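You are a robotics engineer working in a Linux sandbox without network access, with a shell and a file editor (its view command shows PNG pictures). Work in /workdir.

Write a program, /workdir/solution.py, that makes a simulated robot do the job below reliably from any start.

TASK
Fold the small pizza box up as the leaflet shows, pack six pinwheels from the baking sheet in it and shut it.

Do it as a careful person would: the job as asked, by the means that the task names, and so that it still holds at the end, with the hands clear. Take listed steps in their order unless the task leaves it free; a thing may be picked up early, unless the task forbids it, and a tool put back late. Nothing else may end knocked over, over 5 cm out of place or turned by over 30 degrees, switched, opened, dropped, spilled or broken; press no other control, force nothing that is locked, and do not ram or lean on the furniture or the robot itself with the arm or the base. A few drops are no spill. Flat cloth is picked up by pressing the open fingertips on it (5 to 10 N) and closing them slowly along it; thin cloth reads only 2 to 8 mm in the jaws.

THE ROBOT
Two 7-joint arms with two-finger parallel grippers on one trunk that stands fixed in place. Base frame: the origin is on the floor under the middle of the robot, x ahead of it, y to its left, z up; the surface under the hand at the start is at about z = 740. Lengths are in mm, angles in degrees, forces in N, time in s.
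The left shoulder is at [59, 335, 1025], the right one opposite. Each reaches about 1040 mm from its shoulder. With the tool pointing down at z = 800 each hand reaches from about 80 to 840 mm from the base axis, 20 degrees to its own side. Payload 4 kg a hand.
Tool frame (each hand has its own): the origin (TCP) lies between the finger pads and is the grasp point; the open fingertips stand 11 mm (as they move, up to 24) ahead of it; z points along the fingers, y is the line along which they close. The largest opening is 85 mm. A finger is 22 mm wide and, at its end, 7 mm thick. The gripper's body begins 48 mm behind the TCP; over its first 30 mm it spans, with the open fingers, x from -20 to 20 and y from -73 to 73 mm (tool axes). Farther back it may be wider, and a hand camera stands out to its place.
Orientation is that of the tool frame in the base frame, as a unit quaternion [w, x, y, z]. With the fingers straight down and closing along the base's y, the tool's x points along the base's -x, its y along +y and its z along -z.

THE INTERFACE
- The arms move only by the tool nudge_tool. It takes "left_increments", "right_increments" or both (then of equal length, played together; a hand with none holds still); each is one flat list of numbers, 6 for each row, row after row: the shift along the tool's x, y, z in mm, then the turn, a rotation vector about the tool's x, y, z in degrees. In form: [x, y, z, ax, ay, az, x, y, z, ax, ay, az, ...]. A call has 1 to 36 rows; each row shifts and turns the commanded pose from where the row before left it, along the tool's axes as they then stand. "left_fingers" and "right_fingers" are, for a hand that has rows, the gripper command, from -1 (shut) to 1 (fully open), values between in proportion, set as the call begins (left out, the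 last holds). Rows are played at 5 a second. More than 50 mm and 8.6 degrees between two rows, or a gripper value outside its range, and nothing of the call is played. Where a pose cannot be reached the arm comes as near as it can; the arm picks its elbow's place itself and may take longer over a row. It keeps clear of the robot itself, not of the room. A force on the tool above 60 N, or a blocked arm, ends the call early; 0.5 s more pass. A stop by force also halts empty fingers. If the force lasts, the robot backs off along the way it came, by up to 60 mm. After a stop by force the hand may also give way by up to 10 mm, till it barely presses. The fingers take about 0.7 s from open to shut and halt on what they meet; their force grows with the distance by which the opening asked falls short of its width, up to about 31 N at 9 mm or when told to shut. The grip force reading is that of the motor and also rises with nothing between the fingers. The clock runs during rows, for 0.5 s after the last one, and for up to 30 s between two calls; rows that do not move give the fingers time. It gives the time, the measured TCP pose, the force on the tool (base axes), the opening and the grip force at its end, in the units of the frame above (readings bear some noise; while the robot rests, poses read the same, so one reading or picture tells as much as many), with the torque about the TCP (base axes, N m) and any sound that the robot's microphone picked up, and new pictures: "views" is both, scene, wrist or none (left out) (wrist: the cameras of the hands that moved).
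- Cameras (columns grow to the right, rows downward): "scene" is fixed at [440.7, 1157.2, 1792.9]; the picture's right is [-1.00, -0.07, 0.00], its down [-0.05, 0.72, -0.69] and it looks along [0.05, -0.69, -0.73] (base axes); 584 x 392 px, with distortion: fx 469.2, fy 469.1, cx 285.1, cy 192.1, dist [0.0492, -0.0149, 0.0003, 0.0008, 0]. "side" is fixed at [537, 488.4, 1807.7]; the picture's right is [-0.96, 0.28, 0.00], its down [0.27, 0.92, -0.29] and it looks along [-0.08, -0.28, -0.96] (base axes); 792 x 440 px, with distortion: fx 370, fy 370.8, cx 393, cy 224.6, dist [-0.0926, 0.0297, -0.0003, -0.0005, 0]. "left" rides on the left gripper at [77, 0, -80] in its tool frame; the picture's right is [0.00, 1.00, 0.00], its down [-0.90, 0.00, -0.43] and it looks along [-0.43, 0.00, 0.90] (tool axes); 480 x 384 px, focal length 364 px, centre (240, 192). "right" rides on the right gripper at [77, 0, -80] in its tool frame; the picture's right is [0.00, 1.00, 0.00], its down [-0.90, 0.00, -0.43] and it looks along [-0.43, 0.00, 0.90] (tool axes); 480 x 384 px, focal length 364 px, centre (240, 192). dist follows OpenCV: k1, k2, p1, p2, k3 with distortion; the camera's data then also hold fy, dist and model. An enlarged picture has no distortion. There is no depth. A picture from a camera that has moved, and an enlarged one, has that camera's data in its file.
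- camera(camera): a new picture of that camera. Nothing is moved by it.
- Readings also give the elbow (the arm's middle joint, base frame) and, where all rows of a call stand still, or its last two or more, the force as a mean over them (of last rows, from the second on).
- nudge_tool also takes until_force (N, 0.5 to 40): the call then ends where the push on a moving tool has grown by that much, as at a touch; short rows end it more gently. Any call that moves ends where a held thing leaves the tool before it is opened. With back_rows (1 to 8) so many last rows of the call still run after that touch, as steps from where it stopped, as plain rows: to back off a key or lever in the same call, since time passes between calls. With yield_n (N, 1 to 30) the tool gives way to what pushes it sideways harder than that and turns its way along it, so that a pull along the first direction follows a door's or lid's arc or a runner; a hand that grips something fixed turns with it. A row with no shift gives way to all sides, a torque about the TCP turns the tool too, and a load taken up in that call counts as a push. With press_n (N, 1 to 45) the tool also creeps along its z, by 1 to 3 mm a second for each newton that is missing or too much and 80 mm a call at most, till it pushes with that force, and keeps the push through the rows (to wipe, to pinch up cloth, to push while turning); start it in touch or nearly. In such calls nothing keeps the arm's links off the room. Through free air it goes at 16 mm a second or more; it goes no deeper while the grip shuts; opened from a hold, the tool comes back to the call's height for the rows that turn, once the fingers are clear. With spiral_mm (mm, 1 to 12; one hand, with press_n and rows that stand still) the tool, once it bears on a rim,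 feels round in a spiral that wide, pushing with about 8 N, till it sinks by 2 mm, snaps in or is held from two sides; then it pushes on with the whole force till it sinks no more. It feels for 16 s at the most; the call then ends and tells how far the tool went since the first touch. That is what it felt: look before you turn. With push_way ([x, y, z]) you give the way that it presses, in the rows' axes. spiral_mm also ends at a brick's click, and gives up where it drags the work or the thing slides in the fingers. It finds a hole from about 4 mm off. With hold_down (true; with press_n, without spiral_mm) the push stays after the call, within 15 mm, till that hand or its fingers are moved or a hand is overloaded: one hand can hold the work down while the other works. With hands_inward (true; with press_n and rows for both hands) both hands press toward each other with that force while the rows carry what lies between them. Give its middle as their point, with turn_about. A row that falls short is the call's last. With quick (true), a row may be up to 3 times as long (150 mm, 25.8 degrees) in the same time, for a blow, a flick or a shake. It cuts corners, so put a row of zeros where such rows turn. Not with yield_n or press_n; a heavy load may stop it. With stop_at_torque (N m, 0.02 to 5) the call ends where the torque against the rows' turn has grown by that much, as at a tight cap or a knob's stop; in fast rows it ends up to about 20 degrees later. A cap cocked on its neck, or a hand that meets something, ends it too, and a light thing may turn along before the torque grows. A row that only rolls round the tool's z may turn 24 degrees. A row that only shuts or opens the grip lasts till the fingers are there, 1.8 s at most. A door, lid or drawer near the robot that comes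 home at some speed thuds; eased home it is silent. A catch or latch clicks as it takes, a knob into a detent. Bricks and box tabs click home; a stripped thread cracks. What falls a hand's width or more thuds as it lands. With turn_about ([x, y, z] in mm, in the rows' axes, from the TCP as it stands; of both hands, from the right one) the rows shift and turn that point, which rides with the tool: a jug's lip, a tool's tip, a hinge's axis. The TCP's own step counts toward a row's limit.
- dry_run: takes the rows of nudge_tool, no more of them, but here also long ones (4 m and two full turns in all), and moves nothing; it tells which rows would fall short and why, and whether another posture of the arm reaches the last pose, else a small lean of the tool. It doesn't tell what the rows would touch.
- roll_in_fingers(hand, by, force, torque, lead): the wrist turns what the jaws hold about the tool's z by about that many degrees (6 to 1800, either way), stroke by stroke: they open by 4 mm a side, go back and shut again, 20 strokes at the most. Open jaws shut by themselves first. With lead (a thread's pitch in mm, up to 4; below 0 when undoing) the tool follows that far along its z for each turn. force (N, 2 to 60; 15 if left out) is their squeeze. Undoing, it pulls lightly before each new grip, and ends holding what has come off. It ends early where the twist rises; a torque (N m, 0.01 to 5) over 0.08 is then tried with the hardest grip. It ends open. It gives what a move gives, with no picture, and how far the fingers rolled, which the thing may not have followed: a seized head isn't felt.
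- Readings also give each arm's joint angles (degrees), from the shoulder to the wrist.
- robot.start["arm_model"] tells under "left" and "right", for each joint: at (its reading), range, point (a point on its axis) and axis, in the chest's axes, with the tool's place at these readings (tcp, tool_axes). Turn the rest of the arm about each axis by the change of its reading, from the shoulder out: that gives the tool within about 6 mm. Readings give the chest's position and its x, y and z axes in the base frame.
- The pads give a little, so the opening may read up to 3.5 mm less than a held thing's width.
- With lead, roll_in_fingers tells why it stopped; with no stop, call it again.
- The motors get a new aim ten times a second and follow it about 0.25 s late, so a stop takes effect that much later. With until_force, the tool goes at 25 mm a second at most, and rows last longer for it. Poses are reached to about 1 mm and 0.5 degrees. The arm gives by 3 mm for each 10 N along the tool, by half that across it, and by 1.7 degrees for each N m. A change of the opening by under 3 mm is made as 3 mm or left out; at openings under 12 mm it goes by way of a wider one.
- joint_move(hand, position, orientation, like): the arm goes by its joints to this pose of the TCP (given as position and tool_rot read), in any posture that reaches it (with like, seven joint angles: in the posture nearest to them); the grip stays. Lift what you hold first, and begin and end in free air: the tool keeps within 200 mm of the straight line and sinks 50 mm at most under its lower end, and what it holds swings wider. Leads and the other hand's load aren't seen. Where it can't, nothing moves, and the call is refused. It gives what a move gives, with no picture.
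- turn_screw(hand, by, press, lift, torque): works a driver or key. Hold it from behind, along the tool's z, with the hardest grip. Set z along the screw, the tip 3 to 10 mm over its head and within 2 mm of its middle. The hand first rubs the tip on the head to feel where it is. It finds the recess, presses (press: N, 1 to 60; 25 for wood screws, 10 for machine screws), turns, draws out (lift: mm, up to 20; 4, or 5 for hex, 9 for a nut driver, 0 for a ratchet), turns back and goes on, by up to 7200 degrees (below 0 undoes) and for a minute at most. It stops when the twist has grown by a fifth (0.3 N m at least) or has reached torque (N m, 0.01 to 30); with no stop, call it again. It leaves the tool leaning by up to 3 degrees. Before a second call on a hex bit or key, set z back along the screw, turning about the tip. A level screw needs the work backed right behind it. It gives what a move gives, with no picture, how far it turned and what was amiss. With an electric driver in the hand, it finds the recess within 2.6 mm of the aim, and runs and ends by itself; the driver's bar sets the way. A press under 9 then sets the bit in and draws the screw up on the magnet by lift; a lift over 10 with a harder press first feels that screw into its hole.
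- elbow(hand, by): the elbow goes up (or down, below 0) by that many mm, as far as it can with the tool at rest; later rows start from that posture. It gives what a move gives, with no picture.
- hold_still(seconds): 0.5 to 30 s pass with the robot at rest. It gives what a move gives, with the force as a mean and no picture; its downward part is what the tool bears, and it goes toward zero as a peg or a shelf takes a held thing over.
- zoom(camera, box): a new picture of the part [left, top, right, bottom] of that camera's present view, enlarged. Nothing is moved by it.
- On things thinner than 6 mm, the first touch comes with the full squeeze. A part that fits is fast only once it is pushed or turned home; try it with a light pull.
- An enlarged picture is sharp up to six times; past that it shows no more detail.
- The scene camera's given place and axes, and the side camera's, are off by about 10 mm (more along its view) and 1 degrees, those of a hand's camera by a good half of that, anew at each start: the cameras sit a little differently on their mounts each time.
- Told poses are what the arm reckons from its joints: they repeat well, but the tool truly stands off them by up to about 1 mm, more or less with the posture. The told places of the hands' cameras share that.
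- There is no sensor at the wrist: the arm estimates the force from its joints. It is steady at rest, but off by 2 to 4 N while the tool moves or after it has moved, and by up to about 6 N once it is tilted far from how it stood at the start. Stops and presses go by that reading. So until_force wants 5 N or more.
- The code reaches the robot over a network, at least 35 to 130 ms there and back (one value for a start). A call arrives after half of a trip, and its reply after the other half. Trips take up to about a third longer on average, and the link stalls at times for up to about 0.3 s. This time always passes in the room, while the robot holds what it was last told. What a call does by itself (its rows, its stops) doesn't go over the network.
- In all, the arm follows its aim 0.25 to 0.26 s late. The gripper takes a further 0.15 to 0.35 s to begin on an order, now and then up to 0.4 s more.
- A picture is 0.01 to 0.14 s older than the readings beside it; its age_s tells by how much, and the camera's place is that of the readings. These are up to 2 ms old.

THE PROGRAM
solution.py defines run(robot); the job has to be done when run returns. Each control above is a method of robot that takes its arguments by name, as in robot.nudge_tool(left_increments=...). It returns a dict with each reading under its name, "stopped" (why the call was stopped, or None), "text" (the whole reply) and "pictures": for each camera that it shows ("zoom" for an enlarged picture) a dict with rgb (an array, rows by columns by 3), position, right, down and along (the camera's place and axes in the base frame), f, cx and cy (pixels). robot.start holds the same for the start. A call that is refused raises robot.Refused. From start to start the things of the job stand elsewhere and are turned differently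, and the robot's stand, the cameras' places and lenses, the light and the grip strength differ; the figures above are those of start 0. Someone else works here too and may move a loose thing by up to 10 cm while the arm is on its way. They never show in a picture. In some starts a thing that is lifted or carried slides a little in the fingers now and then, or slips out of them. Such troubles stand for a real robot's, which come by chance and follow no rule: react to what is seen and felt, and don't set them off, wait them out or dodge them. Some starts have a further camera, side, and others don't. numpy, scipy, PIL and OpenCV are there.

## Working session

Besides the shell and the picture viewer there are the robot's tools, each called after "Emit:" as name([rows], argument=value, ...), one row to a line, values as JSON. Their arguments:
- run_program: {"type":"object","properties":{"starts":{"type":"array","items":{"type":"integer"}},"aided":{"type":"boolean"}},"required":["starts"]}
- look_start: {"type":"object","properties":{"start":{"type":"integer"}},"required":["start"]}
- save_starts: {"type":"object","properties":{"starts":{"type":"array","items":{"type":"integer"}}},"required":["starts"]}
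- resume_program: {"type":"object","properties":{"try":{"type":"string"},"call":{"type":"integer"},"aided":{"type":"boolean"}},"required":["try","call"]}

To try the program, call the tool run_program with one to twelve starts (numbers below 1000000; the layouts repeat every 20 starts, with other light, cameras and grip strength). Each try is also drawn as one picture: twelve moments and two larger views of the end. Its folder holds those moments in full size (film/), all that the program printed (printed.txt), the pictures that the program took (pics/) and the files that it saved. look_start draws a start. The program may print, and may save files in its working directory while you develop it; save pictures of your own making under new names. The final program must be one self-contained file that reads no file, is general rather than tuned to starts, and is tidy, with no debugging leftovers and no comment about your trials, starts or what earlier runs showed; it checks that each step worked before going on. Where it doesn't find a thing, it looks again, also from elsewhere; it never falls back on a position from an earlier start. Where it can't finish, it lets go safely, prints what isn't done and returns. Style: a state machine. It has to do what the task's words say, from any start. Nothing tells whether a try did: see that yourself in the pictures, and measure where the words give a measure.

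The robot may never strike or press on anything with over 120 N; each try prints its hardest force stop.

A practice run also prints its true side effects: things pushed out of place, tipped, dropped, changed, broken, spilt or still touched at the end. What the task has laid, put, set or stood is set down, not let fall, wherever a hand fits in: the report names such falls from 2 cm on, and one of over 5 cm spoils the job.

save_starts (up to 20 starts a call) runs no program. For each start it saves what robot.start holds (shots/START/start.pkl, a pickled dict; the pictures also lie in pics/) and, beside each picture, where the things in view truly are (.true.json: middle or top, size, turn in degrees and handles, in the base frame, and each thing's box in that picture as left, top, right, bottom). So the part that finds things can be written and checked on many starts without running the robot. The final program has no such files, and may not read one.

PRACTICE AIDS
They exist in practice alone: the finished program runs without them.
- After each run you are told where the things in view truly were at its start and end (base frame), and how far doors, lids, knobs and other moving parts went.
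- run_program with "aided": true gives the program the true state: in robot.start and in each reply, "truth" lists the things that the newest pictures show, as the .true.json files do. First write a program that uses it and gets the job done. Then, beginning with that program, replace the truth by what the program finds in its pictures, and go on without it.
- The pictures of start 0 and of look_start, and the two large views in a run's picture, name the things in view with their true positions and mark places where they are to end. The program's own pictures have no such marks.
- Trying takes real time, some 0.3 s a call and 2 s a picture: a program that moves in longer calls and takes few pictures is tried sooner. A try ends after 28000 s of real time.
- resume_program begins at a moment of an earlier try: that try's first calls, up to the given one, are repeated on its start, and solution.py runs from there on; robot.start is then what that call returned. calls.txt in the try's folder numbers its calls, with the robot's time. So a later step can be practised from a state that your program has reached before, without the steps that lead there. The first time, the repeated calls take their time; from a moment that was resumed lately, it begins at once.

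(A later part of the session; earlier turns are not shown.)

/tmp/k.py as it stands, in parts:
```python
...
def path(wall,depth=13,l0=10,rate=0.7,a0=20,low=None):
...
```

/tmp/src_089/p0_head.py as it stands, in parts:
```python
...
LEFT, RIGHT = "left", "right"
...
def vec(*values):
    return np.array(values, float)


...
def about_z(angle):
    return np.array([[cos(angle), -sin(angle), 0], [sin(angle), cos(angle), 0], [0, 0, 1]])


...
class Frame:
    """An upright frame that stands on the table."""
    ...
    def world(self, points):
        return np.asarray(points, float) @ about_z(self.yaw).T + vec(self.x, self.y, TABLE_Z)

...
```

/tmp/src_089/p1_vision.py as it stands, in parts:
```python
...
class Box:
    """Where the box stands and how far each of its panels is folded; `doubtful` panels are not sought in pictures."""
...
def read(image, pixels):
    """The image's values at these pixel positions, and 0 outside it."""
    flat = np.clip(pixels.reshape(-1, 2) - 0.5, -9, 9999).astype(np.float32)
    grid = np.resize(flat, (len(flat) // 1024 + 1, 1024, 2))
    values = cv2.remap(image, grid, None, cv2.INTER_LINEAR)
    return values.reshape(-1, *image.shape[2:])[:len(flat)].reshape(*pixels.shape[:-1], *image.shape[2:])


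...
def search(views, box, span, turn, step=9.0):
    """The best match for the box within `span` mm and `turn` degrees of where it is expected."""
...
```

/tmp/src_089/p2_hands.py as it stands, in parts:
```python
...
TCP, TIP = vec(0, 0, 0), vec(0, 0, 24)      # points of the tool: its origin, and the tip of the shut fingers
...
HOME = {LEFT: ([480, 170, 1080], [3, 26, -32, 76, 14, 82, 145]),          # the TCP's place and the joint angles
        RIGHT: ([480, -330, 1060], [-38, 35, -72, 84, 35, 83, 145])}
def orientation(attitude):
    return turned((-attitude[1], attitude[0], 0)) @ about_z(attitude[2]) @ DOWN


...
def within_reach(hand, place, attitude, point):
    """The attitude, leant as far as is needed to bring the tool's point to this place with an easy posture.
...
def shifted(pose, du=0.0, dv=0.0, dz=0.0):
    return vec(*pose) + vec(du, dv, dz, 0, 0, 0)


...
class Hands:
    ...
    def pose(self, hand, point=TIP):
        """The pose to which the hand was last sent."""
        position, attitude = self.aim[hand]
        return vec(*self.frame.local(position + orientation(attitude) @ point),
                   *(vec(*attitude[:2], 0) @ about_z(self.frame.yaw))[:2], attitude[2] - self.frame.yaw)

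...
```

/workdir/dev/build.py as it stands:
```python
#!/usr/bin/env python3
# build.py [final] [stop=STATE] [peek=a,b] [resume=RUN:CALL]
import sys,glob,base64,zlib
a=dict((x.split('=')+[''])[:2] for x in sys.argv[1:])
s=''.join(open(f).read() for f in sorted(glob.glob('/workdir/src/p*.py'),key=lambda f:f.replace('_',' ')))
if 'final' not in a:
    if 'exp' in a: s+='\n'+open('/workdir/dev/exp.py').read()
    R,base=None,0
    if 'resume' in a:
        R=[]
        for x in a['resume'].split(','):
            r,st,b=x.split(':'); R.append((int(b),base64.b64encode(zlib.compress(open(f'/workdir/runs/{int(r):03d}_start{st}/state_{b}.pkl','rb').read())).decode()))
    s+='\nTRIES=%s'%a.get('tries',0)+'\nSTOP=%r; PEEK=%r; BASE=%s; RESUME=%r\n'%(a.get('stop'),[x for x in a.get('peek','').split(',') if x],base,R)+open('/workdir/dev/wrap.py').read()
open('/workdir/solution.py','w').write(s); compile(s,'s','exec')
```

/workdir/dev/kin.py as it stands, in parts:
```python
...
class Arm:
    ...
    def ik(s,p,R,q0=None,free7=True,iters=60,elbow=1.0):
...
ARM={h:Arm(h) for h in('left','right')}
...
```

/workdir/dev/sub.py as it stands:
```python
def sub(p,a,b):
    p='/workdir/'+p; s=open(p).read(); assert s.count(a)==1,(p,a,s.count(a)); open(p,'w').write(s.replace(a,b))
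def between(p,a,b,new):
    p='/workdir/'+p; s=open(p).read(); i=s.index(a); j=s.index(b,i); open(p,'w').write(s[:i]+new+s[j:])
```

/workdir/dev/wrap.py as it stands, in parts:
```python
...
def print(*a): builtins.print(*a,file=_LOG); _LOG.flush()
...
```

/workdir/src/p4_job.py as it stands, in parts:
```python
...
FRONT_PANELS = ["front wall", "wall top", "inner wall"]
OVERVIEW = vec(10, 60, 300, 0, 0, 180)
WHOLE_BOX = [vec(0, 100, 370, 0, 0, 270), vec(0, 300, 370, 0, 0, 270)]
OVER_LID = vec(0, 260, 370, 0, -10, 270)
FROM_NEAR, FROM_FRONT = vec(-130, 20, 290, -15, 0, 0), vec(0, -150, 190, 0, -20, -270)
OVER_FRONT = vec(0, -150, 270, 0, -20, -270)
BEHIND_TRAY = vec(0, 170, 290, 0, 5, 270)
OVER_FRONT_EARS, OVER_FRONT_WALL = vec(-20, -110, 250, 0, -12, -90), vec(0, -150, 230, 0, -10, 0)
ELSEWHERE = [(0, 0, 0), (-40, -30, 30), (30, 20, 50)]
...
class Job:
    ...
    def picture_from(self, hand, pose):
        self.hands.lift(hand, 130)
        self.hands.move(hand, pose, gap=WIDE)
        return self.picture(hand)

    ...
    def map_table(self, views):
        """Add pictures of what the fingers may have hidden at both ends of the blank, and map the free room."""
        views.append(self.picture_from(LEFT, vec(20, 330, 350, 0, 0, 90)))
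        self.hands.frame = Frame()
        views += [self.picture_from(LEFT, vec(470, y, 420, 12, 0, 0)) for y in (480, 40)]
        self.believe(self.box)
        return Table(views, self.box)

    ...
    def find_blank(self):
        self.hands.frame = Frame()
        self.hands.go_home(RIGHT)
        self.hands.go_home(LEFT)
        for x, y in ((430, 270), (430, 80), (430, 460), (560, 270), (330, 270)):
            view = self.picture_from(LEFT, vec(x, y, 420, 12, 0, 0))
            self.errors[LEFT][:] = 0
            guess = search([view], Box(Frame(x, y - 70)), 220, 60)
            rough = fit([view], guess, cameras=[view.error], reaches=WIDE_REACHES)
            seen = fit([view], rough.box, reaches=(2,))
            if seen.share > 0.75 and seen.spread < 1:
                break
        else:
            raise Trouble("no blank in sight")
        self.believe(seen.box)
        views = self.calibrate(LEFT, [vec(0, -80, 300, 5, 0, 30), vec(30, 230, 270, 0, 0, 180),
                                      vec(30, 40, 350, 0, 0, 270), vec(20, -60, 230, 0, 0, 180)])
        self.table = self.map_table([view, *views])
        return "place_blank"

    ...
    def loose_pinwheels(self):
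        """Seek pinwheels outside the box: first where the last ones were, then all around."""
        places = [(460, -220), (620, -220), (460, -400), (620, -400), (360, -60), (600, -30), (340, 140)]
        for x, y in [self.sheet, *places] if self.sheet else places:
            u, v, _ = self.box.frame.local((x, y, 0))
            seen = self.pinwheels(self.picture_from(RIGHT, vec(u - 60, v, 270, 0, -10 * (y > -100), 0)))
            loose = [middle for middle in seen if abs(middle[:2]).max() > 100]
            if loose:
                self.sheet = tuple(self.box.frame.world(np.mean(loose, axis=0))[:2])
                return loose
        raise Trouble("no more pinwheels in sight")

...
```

```bash
cd /workdir; cat runs/095_start142/log.txt; cat runs/095_start142/printed.txt; sed -n 1,30p runs/095_start142/trace.txt | cut -c1-260
```

```text
== find_blank call 0 t0 real0
 cal left [ 0.03  2.12  4.81 -0.47 -0.1  -0.01 -0.35] 544.9 216.1 29.7 d(-1 0 -0)
find_blank: a pose was out of reach
== find_blank call 24 t37 real28
 cal left [ 0.31  2.27  5.13 -0.44 -0.13 -0.03 -0.42] 544.9 216.1 29.7 d(-1 0 -0)
find_blank: a pose was out of reach
== find_blank call 48 t73 real58
 cal left [ 0.28  2.03  4.86 -0.47 -0.11 -0.01 -0.4 ] 545.0 216.0 29.7 d(-1 0 -0)
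find_blank: a pose was out of reach
== find_blank call 72 t109 real87
 cal left [ 0.62  2.    4.88 -0.47 -0.18 -0.04 -0.4 ] 544.9 216.1 29.7 d(-1 0 -0)
find_blank: a pose was out of reach
Not done: find blank and the steps after it.
end call 98 t149 real117
1 joint t2 r tip 479.2 -330.4 296.2 F -1 1 1 g85.3 f0 e128 j-44,32,-75,84,31,87,150  box 546,216,741 y30 t0  
2 joint t3 l tip 480.5 170.4 316.2 F 0 -1 -2 g85.3 f0 e63 j-1,22,-33,76,12,85,149  box 546,216,741 y30 t0  
3 nudge t5 l tip 429.1 269.5 419.9 F -1 -3 -1 g85.3 f0 e1 j-12,21,-32,59,8,113,162  box 546,216,741 y30 t0  
4 nudge t6 l tip 429.0 269.5 419.7 F -2 -3 -0 g85.3 f0 e1 j-11,21,-32,59,8,114,162  box 546,216,741 y30 t0  
5 camer t6  box 546,216,741 y30 t0  
6 nudge t10 l tip -0.4 -80.1 299.5 F -2 -0 -0 g85.3 f0 e1 j10,40,-18,48,8,97,96  box 546,216,741 y30 t0  
7 nudge t10 l tip -0.6 -79.6 299.7 F -1 -2 -1 g85.3 f0 e1 j10,40,-18,48,8,97,96  box 546,216,741 y30 t0  
8 camer t10  box 546,216,741 y30 t0  
9 nudge t15 l tip 29.1 230.4 269.8 F -1 -2 0 g85.3 f0 e1 j-2,15,16,92,-4,74,-12  box 546,216,741 y30 t0  
10 nudge t16 l tip 28.7 230.7 270.3 F -1 -2 -1 g85.3 f0 e2 j-2,15,16,92,-4,74,-11  box 546,216,741 y30 t0  
11 camer t16  box 546,216,741 y30 t0  
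12 nudge t19 l tip 28.7 40.0 350.7 F -1 1 0 g85.3 f0 e2 j24,26,29,62,-12,94,-118  box 546,216,741 y30 t0  
13 nudge t20 l tip 29.0 39.9 350.2 F -0 -0 -0 g85.3 f0 e1 j24,26,29,62,-12,94,-118  box 546,216,741 y30 t0  
14 camer t20  box 546,216,741 y30 t0  
15 nudge t23 l tip 20.1 -60.2 229.6 F -2 0 0 g85.3 f0 e0 j20,36,7,66,-4,79,-43  box 546,216,741 y30 t0  
16 nudge t24 l tip 19.9 -60.3 229.8 F -2 0 0 g85.3 f0 e0 j20,36,7,66,-4,78,-43  box 546,216,741 y30 t0  
17 camer t24  box 546,216,741 y30 t0  
18 nudge t28 l tip 18.2 330.7 351.0 F 0 -3 -0 g85.3 f0 e2 j-53,12,-31,83,6,87,82  box 546,216,741 y30 t0  
19 nudge t29 l tip 18.2 330.3 350.9 F -0 -3 -0 g85.3 f0 e2 j-53,12,-31,82,6,88,82  box 546,216,741 y30 t0  
20 camer t29  box 546,216,741 y30 t0  
21 nudge t33 l tip 463.1 481.0 413.6 F -2 0 -0 g85.3 f0 e10 j-38,31,-46,49,24,117,175  box 546,216,741 y30 t0  ['left hand out of reach, approached as far as the arm can: row 16 (row 16: joint 6, 7 at its end (1 is at the shoulder); short by 7.0 mm and 7.0 deg
22 nudge t34 l tip 463.0 480.9 413.7 F -2 0 -0 g85.3 f0 e0 j-38,31,-46,49,24,117,175  box 546,216,741 y30 t0  
23 nudge t36 r tip 480.3 -330.0 296.1 F -2 0 0 g85.3 f0 e1 j-44,32,-75,84,31,87,150  box 546,216,741 y30 t0  
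24 nudge t37 r tip 479.6 -330.3 320.4 F -0 1 1 g85.3 f0 e1 j-44,31,-75,81,30,90,152  box 546,216,741 y30 t0  
25 joint t38 r tip 479.8 -330.1 295.6 F -0 0 -0 g85.3 f0 e24 j-44,32,-75,84,31,87,150  box 546,216,741 y30 t0  
26 joint t40 l tip 480.3 169.7 316.4 F 1 -2 0 g85.3 f0 e326 j-1,22,-34,76,12,85,148  box 546,216,741 y30 t0  
27 nudge t42 l tip 429.9 269.8 419.6 F -0 -2 -0 g85.3 f0 e0 j-12,22,-33,59,8,114,162  box 546,216,741 y30 t0  
28 nudge t42 l tip 429.8 270.2 419.3 F -0 -2 -1 g85.3 f0 e1 j-12,22,-33,59,8,114,162  box 546,216,741 y30 t0  
29 camer t42  box 546,216,741 y30 t0  
30 nudge t46 l tip 0.3 -80.0 300.1 F -2 -1 -1 g85.3 f0 e0 j10,40,-18,47,8,97,96  box 546,216,741 y30 t0  
```

```bash
cd /workdir; cat src/p2_hands.py
```

```text
# ---------------------------------------------------------------- moving the hands

TCP, TIP = vec(0, 0, 0), vec(0, 0, 24)      # points of the tool: its origin, and the tip of the shut fingers
WIDE = 85.0
DOWN = np.diag([-1.0, 1.0, -1.0])
SHOULDER = {LEFT: vec(59, 335, 1025), RIGHT: vec(59, -335, 1025)}
WRIST, ARM_LENGTH = vec(0, 0, -310), 722.0  # the wrist as a point of the tool, and its reach from the shoulder
UPPER_ARM = 421.0
HOME = {LEFT: ([480, 170, 1080], [3, 26, -32, 76, 14, 82, 145]),          # the TCP's place and the joint angles
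        RIGHT: ([480, -330, 1060], [-38, 35, -72, 84, 35, 83, 145])}


def orientation(attitude):
    return turned((-attitude[1], attitude[0], 0)) @ about_z(attitude[2]) @ DOWN


def attitude_of(rotation, near_roll):
    back = -rotation[:, 2]
    level = math.hypot(back[0], back[1])
    lean = back[:2] * math.degrees(math.atan2(level, back[2])) / max(level, 1e-9)
    rolled = turned((lean[1], -lean[0], 0)) @ rotation @ DOWN
    return vec(*lean, near_roll + wrapped(math.degrees(math.atan2(rolled[1, 0], rolled[0, 0])) - near_roll))


def pose_along(point, forward, camera_side, near_roll):
    """The pose whose fingers point `forward`, with the camera toward `camera_side`."""
    z = unit(forward)
    x = unit(camera_side - z * (camera_side @ z))
    return vec(*point, *attitude_of(np.column_stack([x, np.cross(z, x), z]), near_roll))


def within_reach(hand, place, attitude, point):
    """The attitude, leant as far as is needed to bring the tool's point to this place with an easy posture.

    High over the table the wrist also keeps out from the shoulder, or the elbow would tip over it.
    """
    for _ in range(30):
        way = SHOULDER[hand] - place - orientation(attitude) @ (WRIST - point)
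        if np.linalg.norm(way) > ARM_LENGTH:
            attitude = attitude + vec(*unit(way[:2]), 0)
        elif place[2] > TABLE_Z + 240 and np.linalg.norm(way + UPPER_ARM * UP) < 375:
            attitude = attitude - vec(*unit(way[:2]), 0)
        else:
            break
    return attitude


def shifted(pose, du=0.0, dv=0.0, dz=0.0):
    return vec(*pose) + vec(du, dv, dz, 0, 0, 0)


def tip_depth(gap):
    """How far the fingertips stand ahead of the TCP: they swing on an arc as they open."""
    return 24 - 0.935 * (56.9 - math.sqrt(57.15 ** 2 - (gap / 2 - 4.9) ** 2))


def pad_edge(gap, roll, toward):
    """The inner edge of the fingertip that stands on this side, as a point of the tool."""
    return vec(0, gap / 2 * np.sign((about_z(roll) @ V)[:2] @ toward), tip_depth(gap))


class Hands:
    """Moves both arms by poses given in `frame`, and keeps track of where they were sent."""

    def __init__(self, robot):
        self.robot, self.reply, self.frame = robot, robot.start, Frame()
        self.aim, self.holding, self.clicks, self.moved_last = {}, set(), 0, RIGHT
        for hand in (LEFT, RIGHT):
            self.sync(hand, 0.0)

    def call(self, control, **arguments):
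        try:
            reply = getattr(self.robot, control)(**arguments)
        except self.robot.Refused as refusal:
            raise Trouble(f"the robot refused a call ({refusal})") from None
        self.clicks += str(reply.get("heard")).count("click")
        self.reply = {**self.reply, **reply}
        return reply

    # readings

    def tool(self, hand):
        w, x, y, z = self.reply[hand + "_tool_rot"]
        return vec(*self.reply[hand + "_position"]), Rotation.from_quat([x, y, z, w]).as_matrix()

    def measured(self, hand, point=TIP):
        position, rotation = self.tool(hand)
        return self.frame.local(position + rotation @ point)

    def force(self, hand):
        return vec(*self.reply[hand + "_force"]) @ about_z(self.frame.yaw)

    def gap(self, hand):
        return self.reply[hand + "_finger_gap"]

    def squeeze(self, hand):
        return self.reply[hand + "_finger_force"]

    def pose(self, hand, point=TIP):
        """The pose to which the hand was last sent."""
        position, attitude = self.aim[hand]
        return vec(*self.frame.local(position + orientation(attitude) @ point),
                   *(vec(*attitude[:2], 0) @ about_z(self.frame.yaw))[:2], attitude[2] - self.frame.yaw)

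    def sync(self, hand, near_roll=None):
        """Take the measured pose as the commanded one, as after a stop or a press."""
        position, rotation = self.tool(hand)
        self.aim[hand] = position, attitude_of(rotation, self.aim[hand][1][2] if near_roll is None else near_roll)

    def balls(self):
        """Balls that cover both arms."""
        balls = []
        for hand in (LEFT, RIGHT):
            position, rotation = self.tool(hand)
            half, depth = self.gap(hand) / 2, tip_depth(self.gap(hand))
            parts = [((0, 0, -z), 48) for z in range(75, 311, 30)]
            for s in (-1, 1):
                parts += [((0, s * (half + 4), depth - 6), 14), ((0, s * (half + 7), depth - 22), 16),
                          ((0, s * (half + 14), depth - 42), 22), ((0, s * (30 + half / 3), -50), 28)]
            balls += [(position + rotation @ vec(*at), radius) for at, radius in parts]
            balls.append((position + rotation @ vec(77, 0, -100), 32))
            wrist, elbow = position + rotation @ WRIST, vec(*self.reply[hand + "_elbow"])
            for a, b in ((wrist, elbow), (elbow, SHOULDER[hand])):
                balls += [(a + (b - a) * k / 8, 68) for k in range(9)]
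        return balls

    # moves

    def rows(self, hand, start, poses, point, step, turn):
        """Aims, each within a row of the last, that carry the tool's point straight through the poses."""
        at, attitude = start[0] + orientation(start[1]) @ point, start[1]
        aims = []
        for pose in poses:
            goal = self.frame.world(pose[:3])
            final = about_z(self.frame.yaw) @ vec(*pose[3:5], 0) + vec(0, 0, pose[5] + self.frame.yaw)
            final = within_reach(hand, goal, final, point)
            swing = 1.03 * np.linalg.norm(final - attitude)
            way = np.linalg.norm(goal - at) + math.radians(swing) * np.linalg.norm(point) / 2
            count = max(1, math.ceil(max(way / step, swing / turn)))
            for k in range(1, count + 1):
                between = attitude + (final - attitude) * k / count
                aims.append((at + (goal - at) * k / count - orientation(between) @ point, between))
            at, attitude = goal, final
        return aims

    def play(self, paths, gaps=None, contact=False, **options):
        """Play the aims of one or both hands.  Without `contact` they must be reached."""
        paths = {hand: list(path) for hand, path in paths.items()}
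        options.update({hand + "_fingers": gap / 42.5 - 1 for hand, gap in (gaps or {}).items()})
        while any(paths.values()):
            count = min(36, max(map(len, paths.values())))
            for hand, path in paths.items():
                options[hand + "_increments"] = self.increments(hand, path, count)
                self.moved_last = hand
            reply = self.call("nudge_tool", **options)
            stopped = reply["stopped"] or ("out of reach" in reply["text"] and "a pose was out of reach")
            if stopped:
                paths = self.after_stop(paths, stopped, options)
            else:
                paths = {hand: path[count:] for hand, path in paths.items()}
        for hand in paths:
            if not contact and np.linalg.norm(self.aim[hand][0] - self.tool(hand)[0]) > 15:
                self.sync(hand)
                raise Trouble(f"the {hand} hand did not get where it was sent")

    def increments(self, hand, path, count):
        numbers = []
        for k in range(count):
            position, rotation = self.aim[hand][0], orientation(self.aim[hand][1])
            self.aim[hand] = path[min(k, len(path) - 1)] if path else self.aim[hand]
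            numbers += list((self.aim[hand][0] - position) @ rotation)
            numbers += list(Rotation.from_matrix(rotation.T @ orientation(self.aim[hand][1])).as_rotvec(degrees=True))
        return [float(number) for number in numbers]

    def after_stop(self, paths, why, options):
        """What is left to play after a call was stopped."""
        for hand in paths:
            self.sync(hand)
        if "held thing left" in why:
            row = int(re.search(r"row (\d+)", why).group(1))
            left = {}
            for hand, path in paths.items():
                rest = path[min(row, len(path) - 1):] or [self.aim[hand]]
                left[hand] = [tuple(a + (b - a) * k / 3 for a, b in zip(self.aim[hand], rest[0]))
                              for k in (1, 2)] + rest
            return left
        if "until_force" not in options or "passed its limit" in why or "out of reach" in why:
            raise Trouble(why)
        return {hand: [] for hand in paths}

    def go_home(self, hand):
        """Take up the posture whose range of wrist roll the strokes count on."""
        position, joints = HOME[hand]
        self.call("joint_move", hand=hand, position=position, orientation=[0, 0, 1, 0], like=joints)
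        self.sync(hand, 0.0)

    def move(self, hand, *poses, point=TIP, step=40, turn=8, gap=None, **options):
        self.play({hand: self.rows(hand, self.aim[hand], poses, point, step, turn)},
                  None if gap is None else {hand: gap}, **options)

    def move_both(self, *pairs, step=10, turn=5):
        """Move the TCPs of both hands in step through (left, right) poses."""
        paths, ends = {LEFT: [], RIGHT: []}, dict(self.aim)
        for pair in pairs:
            parts = {hand: self.rows(hand, ends[hand], [pose], TCP, step, turn) for hand, pose in zip(paths, pair)}
            count = max(map(len, parts.values()))
            for hand, part in parts.items():
                paths[hand] += [tuple(a + (b - a) * k / count for a, b in zip(ends[hand], part[-1]))
                                for k in range(1, count + 1)]
                ends[hand] = part[-1]
        self.play(paths)

    def stay(self, hand, rows, **options):
        self.play({hand: [self.aim[hand]] * rows}, contact=True, **options)

    def grip(self, hand, gap, rows=4):
        self.stay(hand, rows, gaps={hand: gap})

    def release(self, hand, gap):
        self.grip(hand, gap)
        self.sync(hand)

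    def wait(self, seconds):
        self.call("hold_still", seconds=seconds)

    def way(self, hand, direction):
        """A direction of the frame in the tool's axes."""
        return [float(x) for x in about_z(self.frame.yaw) @ vec(*direction) @ orientation(self.aim[hand][1])]

    def touch(self, hand, height, point=TIP):
        """Go down till the point touches what is expected at this height; gives the height at which it does.

        The force reading can jump as the arm starts, so a stop well above that height does not count.
        """
        position, attitude = self.aim[hand]
        for _ in range(4):
            pose = self.pose(hand, point)
            self.move(hand, shifted(pose, dz=height - 10 - pose[2]), point=point, step=1.5, until_force=6)
            if not self.reply["stopped"]:
                break
            self.aim[hand] = vec(*position[:2], self.aim[hand][0][2]), attitude
            if self.pose(hand, point)[2] < height + 3.5:
                return self.pose(hand, point)[2]
        raise Trouble(f"the {hand} hand did not feel the table where it should be")

    def hold_down(self, hand, pose, force):
        """Press the shut fingers on the card at this pose and leave them there."""
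        self.move(hand, shifted(pose, dz=130), gap=0)
        self.move(hand, shifted(pose, dz=8), step=20)
        self.touch(hand, pose[2])
        self.holding.add(hand)
        self.stay(hand, 10, press_n=force, hold_down=True, push_way=self.way(hand, -UP))

    def lift(self, hand, height):
        """Rise straight up, out of any press, till the fingertips are at least this high."""
        if hand in self.holding:
            self.holding.discard(hand)
            self.move(hand, shifted(self.pose(hand), dz=60), step=15, contact=True)
            self.sync(hand)
        pose = self.pose(hand)
        if pose[2] < height:
            self.move(hand, shifted(pose, dz=height - pose[2]), step=30)
```

```bash
cd /workdir; cat dev/kin.py; cat dev/reach.py; cat /tmp/tb.py; cat dev/vis.py
```

```text
import numpy as np, pickle
from scipy.spatial.transform import Rotation as Rot
from scipy.optimize import least_squares
def rz(a): return Rot.from_euler('z',a,degrees=True).as_matrix()
def ry(a): return Rot.from_euler('y',a,degrees=True).as_matrix()
def rx(a): return Rot.from_euler('x',a,degrees=True).as_matrix()
DOWN=np.diag([-1.,1,-1])
S=pickle.load(open('/workdir/shots/7/start.pkl','rb'))
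class Arm:
    def __init__(s,h):
        m=S['arm_model'][h]; s.h=h
        s.at=np.array(m['at']); s.rng=np.array(m['range']); s.pt=np.array(m['point'])+[0,0,1025]; s.ax=np.array(m['axis'])
        s.tcp=np.array(m['tcp'])+[0,0,1025]; s.R0=np.array(m['tool_axes']).T
        s.ax/=np.linalg.norm(s.ax,axis=1)[:,None]
        s.K=[np.array([[0,-a[2],a[1]],[a[2],0,-a[0]],[-a[1],a[0],0]]) for a in s.ax]
    def fk(s,q):
        R=np.eye(3);t=np.zeros(3);P=[];A=[]
        for i in range(7):
            P.append(R@s.pt[i]+t);A.append(R@s.ax[i])
            a=np.radians(q[i]-s.at[i]); K=s.K[i]; E=np.eye(3)+np.sin(a)*K+(1-np.cos(a))*K@K
            t=t+R@(s.pt[i]-E@s.pt[i]); R=R@E
        return R@s.tcp+t,R@s.R0,np.array(P),np.array(A)
    def ik(s,p,R,q0=None,free7=True,iters=60,elbow=1.0):
        q=np.array(s.at if q0 is None else q0,float)
        lo,hi=s.rng[:,0]+3,s.rng[:,1]-3
        for it in range(iters):
            x,X,P,A=s.fk(q)
            e=np.r_[p-x,200*Rot.from_matrix(R@X.T).as_rotvec()]
            J=np.vstack([np.cross(A,x-P).T,200*A.T])
            n=np.linalg.norm(e)
            Ji=J.T@np.linalg.inv(J@J.T+100*np.eye(6))
            dq=Ji@(e*min(1,80/max(n,1e-9)))
            g=np.zeros(7); g[:3]=np.cross(A[:3],P[3]-P[:3])@np.array([0,.25 if s.h=='left' else -.25,1])/420*.3*elbow
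            g[5]-=np.sign(q[5])*max(0,abs(q[5])-100)/60
            if it<iters-12: dq+=(np.eye(7)-Ji@J)@g
            q=q+np.degrees(dq); q7=q[6]; q=np.clip(q,lo,hi)
            if free7: q[6]=q7
        x,X,P,A=s.fk(q)
        err=np.linalg.norm(np.r_[p-x,200*Rot.from_matrix(R@X.T).as_rotvec()])
        q[6]=(q[6]+180)%360-180
        return q,err,P
ARM={h:Arm(h) for h in('left','right')}
if __name__=='__main__':
    np.set_printoptions(suppress=True,precision=0,linewidth=150)
    print(ARM['left'].fk([-8.2, 84.3, -116.4, 74.6, 86.5, 117.3, 175.4])[0],'555 141 912')
    print(ARM['right'].fk([22.9, 34.5, -39.3, 106.7, 47.9, 17.3, 70.7])[0],'398 143 910')
    for h,pts in (('left',[(300,200),(300,50),(450,200),(600,200),(650,50),(450,450),(450,-50),(350,550)]),('right',[(300,200),(300,0),(450,200),(600,100),(450,-50),(450,-300)])):
        for x,y in pts:
            q,e,P=ARM[h].ik(np.array([x,y,764.]),DOWN); print(h,x,y,q,round(e,1),P[3])
import sys; sys.path.insert(0,'/workdir/dev')
for _p in ('p0_head','p1_vision','p2_hands','p3_fold'): exec(open(f'/workdir/src/{_p}.py').read())
import kin
class Rec(Hands):
    def __init__(s):
        s.frame=Frame(); s.aim={LEFT:(vec(0,100,1050),vec(0,0,180)),RIGHT:(vec(0,-200,1050),vec(0,0,0))}; s.log=[]; s.tag=''; s.holding=set(); s.reply={'stopped':'x'}
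    def play(s,paths,gaps=None,contact=False,**o):
        for h,p in paths.items():
            if h not in s.new: s.log+=[(s.tag,h,q,a) for q,a in p[::3]+p[-1:]]
            s.new.discard(h); s.aim[h]=p[-1]
    def call(s,*a,**k): pass
    def sync(s,*a): pass
    def gap(s,h): return 9
    def force(s,h): return vec(0,0,0)
    def measured(s,h,p=TIP): return s.pose(h,p)[:3]
    def touch(s,h,point=TIP,depth=0): return 0
    def T(s,t): s.tag=t; s.new={LEFT,RIGHT}
H=Rec()
H.T('hold R'); H.hold_down(RIGHT,vec(-40,-40,3,-10,-30,-20),40)
H.T('far side'); scoop(H,LEFT,(146,-10),(1,0),270,16,28); overfold(H,LEFT,(96.5,-10),(1,0),49.6,270,152,(8,15),1)
H.T('hold L'); H.hold_down(LEFT,vec(30,20,3,10,30,270),40)
H.T('near side'); scoop(H,RIGHT,(-146,0),(-1,0),-90,16,28); overfold(H,RIGHT,(-96.5,0),(-1,0),49.6,-90,152,(-8,-15),1)
for su in(-1,1): H.T('ear%d'%su); fold_ear(H,RIGHT,su,-1,(0,-5,-90),84,138,1)
H.T('front'); scoop(H,RIGHT,(12,-204),(0,-1),0,15,36); raise_front_wall(H); roll_inner_wall(H); seat_tabs(H)
for su in(-1,1): H.T('bear%d'%su); fold_ear(H,LEFT,su,1,(10*(su<0),8,270),88,150,1)
H.T('tip'); pinch_front(H,LEFT,180); tip_tray(H,60)
n1=len(H.log)
for su in(-1,1): H.T('wing%d'%su); fold_wing(H,su,29)
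H.T('flap'); fold_flap(H,29)
H.T('raise'); H.move(LEFT,astride_corner(1,29,(0,55),250,30,32),point=TCP); H.move(LEFT,astride_corner(1,29,(0,55),158,30,32),*[astride_corner(1,D,(8*(D-30)/70,min(55,90-D+(D-30)*.28)),158,22) for D in range(30,95,4)],point=TCP)
H.T('R in'); H.move(RIGHT,astride_corner(-1,94,(-8,-14),250,25,12),point=TCP); H.move(RIGHT,astride_corner(-1,94,(-8,-14),158),point=TCP)
SH={h:kin.ARM[h].pt[1] for h in(LEFT,RIGHT)}
def margin(log,fr):
    out={}
    for tag,h,q,a in log:
        R=about_z(fr.yaw)@orientation(a); p=fr.world(q-vec(0,0,740)); w=p-309.5*R[:,2]; S=vec(59,335 if h==LEFT else -335,1025)
        d=np.linalg.norm(w-S); m=min(728-d,d-250)
        if m>0:
            n=(w-S)/d; x=(421**2-314**2+d*d)/(2*d); r=math.sqrt(max(421**2-x*x,0)); e1=unit(UP-n*n[2]); e2=np.cross(n,e1)
            ps=np.radians(np.arange(-120,121,10)); E=S+x*n+r*(np.cos(ps)[:,None]*e1+np.sin(ps)[:,None]*e2)
            ok=(E[:,2]>880)&(E[:,1]*np.sign(S[1])>120)|(abs(ps)<.1)
            q6=np.degrees(np.arccos(np.clip(unit(w-E)@R[:,2],-1,1)))[ok].min(); m=min(m,(115-q6)*4)
        out[tag]=min(out.get(tag,999),m)
    return out
if __name__=='__main__':
  for name,log,ys in(('blank',H.log[:n1],range(50,351,50)),('tray',H.log[n1:],range(0,251,50))):
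    print(name)
    for x in (380,420,460,500,560):
        row=[]
        for y in ys:
            o=margin(log,Frame(x,y,0)); k=min(o,key=o.get); row.append('%4d %-9s'%(o[k],k))
        print(x,'|'.join(row))
  for fr in (Frame(460,178,0),Frame(430,260,0),Frame(430,260,15),Frame(430,260,-15)): print(fr,{k:int(v) for k,v in margin(H.log[:n1],fr).items()})
  for fr in (Frame(460,118,0),Frame(430,190,0),Frame(430,190,15),Frame(430,190,-15)): print(fr,{k:int(v) for k,v in margin(H.log[n1:],fr).items()})
import sys,os
exec(open('/workdir/dev/vis.py').read())
for _p in ('p1b_table','p1c_food','p2_hands','p3_fold','p4_job'): exec(open(f'/workdir/src/{_p}.py').read())
def balls(s,gap=85):
    al,dn,ri=[np.array(s[k],float) for k in('along','down','right')]
    x=unit(-0.43*al-0.9*dn); z=unit(0.9*al-0.43*dn); rot=np.column_stack([x,ri,z]); pos=np.array(s['position'])-rot@vec(77,0,-80)
    half,depth=gap/2,tip_depth(gap); parts=[((0,0,-z),48) for z in range(75,311,30)]
    for s in(-1,1): parts+=[((0,s*(half+4),depth-6),14),((0,s*(half+7),depth-22),16),((0,s*(half+14),depth-42),22),((0,s*(30+half/3),-50),28)]
    return [(pos+rot@vec(*a),r) for a,r in parts]
def setup(d):
    fs=sorted(f for f in glob.glob(d+'/pics/*_left.png') if not f.endswith('000_left.png'))
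    err=np.zeros(7)
    def V_(f,tint=None):
        s=loadpic(f); return View(s,err,balls(s),tint)
    view=V_(fs[0]); guess=search([view],Box(Frame(430,200)),220,60); rough=fit([view],guess,cameras=[err],reaches=WIDE_REACHES); seen=fit([view],rough.box,reaches=(2,))
    cal=[V_(f) for f in fs[1:5]]; err[:]=0
    seen=fit(cal,seen.box,cameras=[err],reaches=WIDE_REACHES)
    tint=np.median([v.tint for v in cal],axis=0)
    views=[view,*cal,V_(fs[5],tint)]
    return fs,V_,tint,views,seen.box
def show(T,frames,sc=4):
    im=np.zeros(T.room.shape+(3,),np.uint8); im[T.room>0]=(90,160,110); im[T.room<=0]=(60,60,60)
    im=cv2.resize(im,None,fx=sc,fy=sc,interpolation=cv2.INTER_NEAREST)
    r=int((T.edge-MAP_CORNER[0])/MAP_STEP*sc); cv2.line(im,(0,r),(im.shape[1],r),(255,255,0),1)
    for f,c in frames:
        for p in f.world(EDGE_POINT*vec(1,1,0))[:,:2]:
            q=(p-MAP_CORNER)/MAP_STEP*sc+sc/2; cv2.circle(im,(int(q[1]),int(q[0])),1,c,-1)
    return im
if __name__=='__main__':
    ims=[]
    for d in sys.argv[1:]:
        fs,V_,tint,views,box=setup('/workdir/runs/'+d); T=Table(views,box); g=T.best_place(); tp=T.turning_place(box.frame,g)
        print(d,'start',np.round([box.frame.x,box.frame.y,box.frame.yaw],1),'edge',T.edge,'goal',g,'cost',round(T.cost(g),1),'crowd',round(T.crowding(g,WORK_NEEDS),1),'outline',round(T.crowding(g,OUTLINE_NEEDS),1),'turn',tp)
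        ims.append(show(T,[(box.frame,(255,255,255)),(g,(255,0,0)),(tp,(0,0,255))],3))
    mont(ims,2)
import json,glob,sys,time
from PIL import Image
for _p in ('p0_head','p1_vision'): exec(open(f'/workdir/src/{_p}.py').read())
def loadpic(f):
    c=json.load(open(f[:-4]+'.json')); c['rgb']=np.array(Image.open(f).convert('RGB')); return c
def draw(view,box,sc=2,reach=3):
    im=cv2.resize(view.rgb*(0.75+0.25*view.clear[...,None]),None,fx=sc,fy=sc,interpolation=cv2.INTER_CUBIC).clip(0,255).astype(np.uint8)
    e,n,px,found=trace(view,box,reach); p=view.project(e.point); ok=found&(abs(((p-px)*n).sum(1)+view.error[6])<1.5)
    for q,o in zip(p,ok): cv2.circle(im,(int(q[0]*sc*8-4),int(q[1]*sc*8-4)),10,(0,0,255) if o else (255,0,0),-1,cv2.LINE_AA,3)
    return im
def mont(ims,cols,out='/tmp/a.png'):
    h=max(i.shape[0] for i in ims); w=max(i.shape[1] for i in ims); W=np.zeros((h*((len(ims)+cols-1)//cols),w*cols,3),np.uint8)
    for k,i in enumerate(ims): W[k//cols*h:k//cols*h+i.shape[0],k%cols*w:k%cols*w+i.shape[1]]=i
    Image.fromarray(W).save(out)
import pickle
def loadviews(run):
    r,_,st=str(run).partition(':'); d=glob.glob(f'/workdir/runs/{int(r):03d}_'+('start'+st if st else '*'))[0]; R=pickle.load(open(d+'/views.pkl','rb'))
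    for r in R:
        s=dict(r['shot']); s['rgb']=cv2.imdecode(s['rgb'],1); r['view']=View(s,r['error'].copy(),r['balls'],r.get('tint')); r['B']=Box(Frame(*[r['box'][0][k] for k in('x','y','yaw')]),r['box'][1])
    return R
```

```bash
cd /workdir; cat > /tmp/ik1.py <<'E'
import sys; sys.path.insert(0,'/workdir/dev')
for _p in ('p0_head','p1_vision','p2_hands'): exec(open(f'/workdir/src/{_p}.py').read())
import kin
np.set_printoptions(suppress=True,precision=0,linewidth=150)
print(kin.ARM['left'].rng.T)
def t(x,y,z,lu,lv,roll):
    goal=vec(x,y,z+740); a=within_reach(LEFT,goal,vec(lu,lv,roll),TIP); R=orientation(a)
    q,e,P=kin.ARM['left'].ik(goal-R@TIP,R,q0=[-12,21,-32,59,8,113,162])
    print((x,y,z,lu,lv,roll),a.round(0),q,round(e,1))
for p in [(430,270,420,12,0,0),(470,480,420,12,0,0),(430,460,420,12,0,0),(430,80,420,12,0,0),(560,270,420,12,0,0),(330,270,420,12,0,0),(470,40,420,12,0,0),
  (470,480,400,0,0,25),(470,480,380,5,0,25),(470,480,400,5,0,30),(470,40,400,0,0,0),(470,40,400,5,0,0),(430,460,400,5,0,25),(430,80,400,5,0,0),(560,270,400,0,0,0),(330,270,400,5,0,10)]: t(*p)
E
python3 /tmp/ik1.py; grep -n "def shows" -A14 src/p1_vision.py; sed -n '/^class View/,/def shows/p' src/p1_vision.py
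```

```text
[[-175. -126. -175.    2. -175. -117. -175.]
 [ 175.  126.  175.  145.  175.  117.  175.]]
(430, 270, 420, 12, 0, 0) [12.  0.  0.] [ -7.  21. -25.  59.   6. 114. 164.] 0.0
(470, 480, 420, 12, 0, 0) [12.  0.  0.] [ -21.   29.   -7.   44.    7.  114. -163.] 31.1
(430, 460, 420, 12, 0, 0) [12.  0.  0.] [ -26.   22.  -16.   56.    9.  114. -167.] 3.6
(430, 80, 420, 12, 0, 0) [12.  0.  0.] [ 22.  30. -18.  43.   2. 114. 142.] 23.3
(560, 270, 420, 12, 0, 0) [8. 0. 0.] [  4.  41.  -8.  19.   4. 114. 172.] 87.3
(330, 270, 420, 12, 0, 0) [17. -1.  0.] [-21.  11. -40.  74.   3. 114. 161.] 0.0
(470, 40, 420, 12, 0, 0) [10.  1.  0.] [ 28.  41. -13.  22.   1. 114. 142.] 75.5
(470, 480, 400, 0, 0, 25) [ 0.  0. 25.] [-39.  20. -31.  63.  10.  99. 167.] 0.0
(470, 480, 380, 5, 0, 25) [ 5.  0. 25.] [-34.  23. -27.  62.  11. 102. 166.] 0.0
(470, 480, 400, 5, 0, 30) [ 5.  0. 30.] [-32.  23. -22.  58.  10. 106. 163.] 0.0
(470, 40, 400, 0, 0, 0) [0. 0. 0.] [ 27.  29. -18.  47.   9. 105. 139.] 0.0
(470, 40, 400, 5, 0, 0) [5. 0. 0.] [ 28.  33. -14.  40.   5. 111. 141.] 0.0
(430, 460, 400, 5, 0, 25) [ 5.  0. 25.] [-38.  17. -30.  67.  10. 103. 166.] 0.0
(430, 80, 400, 5, 0, 0) [5. 0. 0.] [ 19.  24. -23.  56.   6. 105. 140.] 0.0
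(560, 270, 400, 0, 0, 0) [0. 0. 0.] [ -3.  30. -21.  47.  11. 105. 167.] 0.0
(330, 270, 400, 5, 0, 10) [17. -3. 10.] [-19.  11. -38.  78.   4. 110. 151.] 0.0
114:    def shows(self, pixels):
115-        return read(self.clear, pixels) > 0.99
116-
117-    def greenness(self, pixels):
118-        red, green, blue = np.moveaxis(read(self.rgb, pixels), -1, 0)
119-        return (green - np.maximum(red, blue)) / (green + 20)
120-
121-
122-@dataclass
123-class Contour:
124-    """Points of the box at which a picture should step from bright card to something darker."""
125-    panel: np.ndarray             # number of the panel
126-    flat: np.ndarray              # the point on the flat blank
127-    point: np.ndarray             # the point in the base frame
128-    outward: np.ndarray           # square to the edge and to the line of sight
class View:
    """A hand camera's picture.

    `error` is the camera's calibration, shared by all its pictures: a shift and
    a turn in its own axes, and how many pixels bright things bloom.
    `robot` lists balls (middle, radius) that cover the arms.
    `tint` is the colour in which this camera shows white; if it is not known
    yet, the brightest part of the picture is taken for white card.
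    """

    def __init__(self, picture, error, robot, tint=None):
        self.error = error
        self.position = np.asarray(picture["position"], float)
        self.axes = unit(np.array([picture[k] for k in ("right", "down", "along")], float))
        self.focal, self.centre = picture["f"], vec(picture["cx"], picture["cy"])
        rgb = cv2.GaussianBlur(np.asarray(picture["rgb"], np.float32), (0, 0), 0.6)
        least = rgb.min(axis=2)
        brightest = np.maximum(rgb[least >= np.percentile(least, 92)].mean(axis=0), 1)
        self.tint = brightest / brightest.mean() if tint is None else tint
        self.rgb = rgb * (200 / brightest.mean() / self.tint)
        self.white = self.rgb.min(axis=2) - np.ptp(self.rgb, axis=2)
        rays = self.rays(np.indices(least.shape)[::-1, ::4, ::4].transpose(1, 2, 0) + 2.0)
        clear = np.ones(rays.shape[:2], np.float32)
        for middle, radius in robot:
            way = middle - self.eye
            if way @ way > (radius + 5) ** 2:
                clear[rays @ way > math.sqrt(way @ way - radius ** 2)] = 0
        self.clear = np.pad(np.kron(clear, np.ones((4, 4), np.float32))[4:-4, 4:-4], 4)

    @property
    def eye(self):
        return self.position + self.error[:3] @ self.axes

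    def project(self, points):
        seen = (points - self.eye) @ (turned(self.error[3:6]).T @ self.axes).T
        return self.centre + self.focal * seen[..., :2] / np.maximum(seen[..., 2:], 1.0)

    def rays(self, pixels):
        flat = (np.asarray(pixels, float) - self.centre) / self.focal
        return unit(np.concatenate([flat, np.ones_like(flat[..., :1])], -1) @ turned(self.error[3:6]).T @ self.axes)

    def ground(self, pixels, z):
        """Where the rays through these pixels reach the height z."""
        rays = self.rays(pixels)
        return self.eye + rays * (z - self.eye[2]) / np.minimum(rays[..., 2:], -1e-3)

    def shows(self, pixels):
```

```bash
cd /workdir; python3 - <<'E'
import sys; sys.path.insert(0,'dev')
from sub import sub
sub('src/p4_job.py','''OVERVIEW = vec(10, 60, 300, 0, 0, 180)
''','''SURVEY = [vec(430, 270, 420, 12, 0, 0), vec(440, 50, 400, 3, 0, 0), vec(440, 480, 400, 3, 0, 30),   # in the base frame
          vec(550, 270, 390, 0, 0, 10), vec(330, 270, 390, 5, 0, 10)]
OVERVIEW = vec(10, 60, 300, 0, 0, 180)
''')
sub('src/p4_job.py','''        views += [self.picture_from(LEFT, vec(470, y, 420, 12, 0, 0)) for y in (480, 40)]
''','''        views += [self.picture_from(LEFT, pose) for pose in (SURVEY[2], SURVEY[1])]
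''')
sub('src/p4_job.py','''        for x, y in ((430, 270), (430, 80), (430, 460), (560, 270), (330, 270)):
            view = self.picture_from(LEFT, vec(x, y, 420, 12, 0, 0))
            self.errors[LEFT][:] = 0
            guess = search([view], Box(Frame(x, y - 70)), 220, 60)
''','''        for pose in SURVEY:
            view = self.picture_from(LEFT, pose)
            self.errors[LEFT][:] = 0
            guess = search([view], Box(Frame(pose[0], pose[1] - 70)), 220, 60)
''')
E
cat > /tmp/ik2.py <<'E'
import sys; sys.path.insert(0,'/workdir/dev')
for _p in ('p0_head','p1_vision','p1b_table','p1c_food','p2_hands','p3_fold','p4_job'): exec(open(f'/workdir/src/{_p}.py').read())
import kin
np.set_printoptions(suppress=True,precision=0,linewidth=150)
def t(hand,pose,fr):
    goal=fr.world(pose[:3]); final=about_z(fr.yaw)@vec(*pose[3:5],0)+vec(0,0,pose[5]+fr.yaw)
    a=within_reach(hand,goal,final,TIP); R=orientation(a)
    q,e,P=kin.ARM[hand].ik(goal-R@TIP,R,q0=HOME[hand][1],iters=80)
    return q,e
for p in SURVEY: print(p,*t(LEFT,p,Frame()))
L={'OVERVIEW':(LEFT,OVERVIEW,0),'WB0':(LEFT,WHOLE_BOX[0],0),'WB1':(LEFT,WHOLE_BOX[1],0),'WB0t':(LEFT,WHOLE_BOX[0],1),'WB1t':(LEFT,WHOLE_BOX[1],1),'OVER_LID':(LEFT,OVER_LID,1),'FROM_NEAR':(RIGHT,FROM_NEAR,1),'FROM_FRONT':(RIGHT,FROM_FRONT,1),'OVER_FRONT':(RIGHT,OVER_FRONT,1),'BEHIND':(LEFT,BEHIND_TRAY,1),'OFE':(RIGHT,OVER_FRONT_EARS,0),'OFW':(RIGHT,OVER_FRONT_WALL,0),'far':(LEFT,vec(0,60,260,0,5,270),0),'near':(RIGHT,vec(0,-70,260,0,-15,-90),0),'bears':(LEFT,vec(10,120,250,5,5,270),0),'bw':(LEFT,vec(10,0,260,0,0,180),0)}
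for n,(h,p,tray) in L.items():
    out=[]
    for x in (420,455,510,565):
        fr=Frame(x,125 if tray else 190,0)
        out.append(' '.join('%3.0f'%t(h,shifted(p,*s),fr)[1] for s in ELSEWHERE))
    print('%-10s'%n,' | '.join(out))
for x,y in [(460, -220), (620, -220), (460, -400), (620, -400), (360, -60), (600, -30), (340, 140),(690,-160)]:
    print(x,y,*t(RIGHT,vec(x-60,y,270,0,-10*(y>-100),0),Frame()))
E
python3 /tmp/ik2.py
```

```text
[430. 270. 420.  12.   0.   0.] [ -7.  21. -24.  59.   5. 114. 165.] 5.706371887551935e-13
[440.  50. 400.   3.   0.   0.] [ 26.  26. -18.  52.   6. 105. 139.] 2.5872186128765644e-13
[440. 480. 400.   3.   0.  30.] [-41.  18. -31.  66.  10. 101. 163.] 1.1786543438841462e-13
[550. 270. 390.   0.   0.  10.] [ -5.  28. -24.  52.  11. 102. 156.] 1.246281553064603e-13
[330. 270. 390.   5.   0.  10.] [-21.  11. -41.  80.   4. 108. 150.] 5.179089747343807e-13
OVERVIEW     0   0   0 |   0   0   0 |   0   0   0 |   0   0   0
WB0          0   0   0 |   0   0   0 |   0   0   0 |   0   0   3
WB1          0   0   0 |   0   0   0 |   0   0   0 |   0   0   1
WB0t         0   0   0 |   0   0   0 |   0   0   0 |   0   0  12
WB1t         0   0   0 |   0   0   0 |   0   0   0 |   0   0  22
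OVER_LID     0   0   0 |   0   0   0 |   0   0   0 |   0   0   0
FROM_NEAR    0   0   0 |   0   0   0 |   0   0   0 |   0   0   0
FROM_FRONT   0   0   0 |   0   0   0 |   0   0   0 |   0   0   0
OVER_FRONT   0   0   0 |   0   0   0 |   0   0   0 |   0   0   0
BEHIND       0   0   0 |   0   0   0 |   0   0   0 |   0   0   0
OFE          0   0   0 |   0   0   0 |   0   0   0 |   0   0   0
OFW          0   0   0 |   0   0   0 |   0   0   0 |   0   0   0
far          0   0   0 |   0   0   0 |   0   0   0 |   0   0   0
near         0   0   0 |   0   0   0 |   0   0   0 |   0   0   0
bears        0   0   0 |   0   0   0 |   0   0   0 |   0   0   0
bw           0   0   0 |   0   0   0 |   0   0   0 |   0   0   0
460 -220 [-27.  16. -57.  98.  14.  75. 147.] 3.0697591557476537e-13
620 -220 [ -3.  31. -28.  70.  14.  82. 157.] 2.6679489336661654e-13
460 -400 [-58.  18. -60.  98.  15.  77. 175.] 8.485762187476279e-14
620 -400 [-26.  31. -31.  71.  16.  82. 176.] 3.6715262185172374e-13
360 -60 [  0.  14. -51.  99.   4.  71. 128.] 2.2567009065914817e-13
600 -30 [ 15.  35. -23.  64.   5.  78. 146.] 2.069392882358294e-13
340 140 [ 48.  24. -21.  81.   5.  67. 112.] 2.270275331672479e-13
690 -160 [  9.  43. -20.  47.  14.  92. 157.] 3.280891342262637e-13
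```

```bash
cd /workdir; python3 - <<'E'
import sys; sys.path.insert(0,'dev')
from sub import sub
sub('src/p4_job.py','vec(u - 60, v, 270, 0, -10 * (y > -100), 0)','vec(u - 60, v, 270, 0, -10 * (y > -100), -10)')
E
python3 dev/build.py
```

```text
(no output)
```

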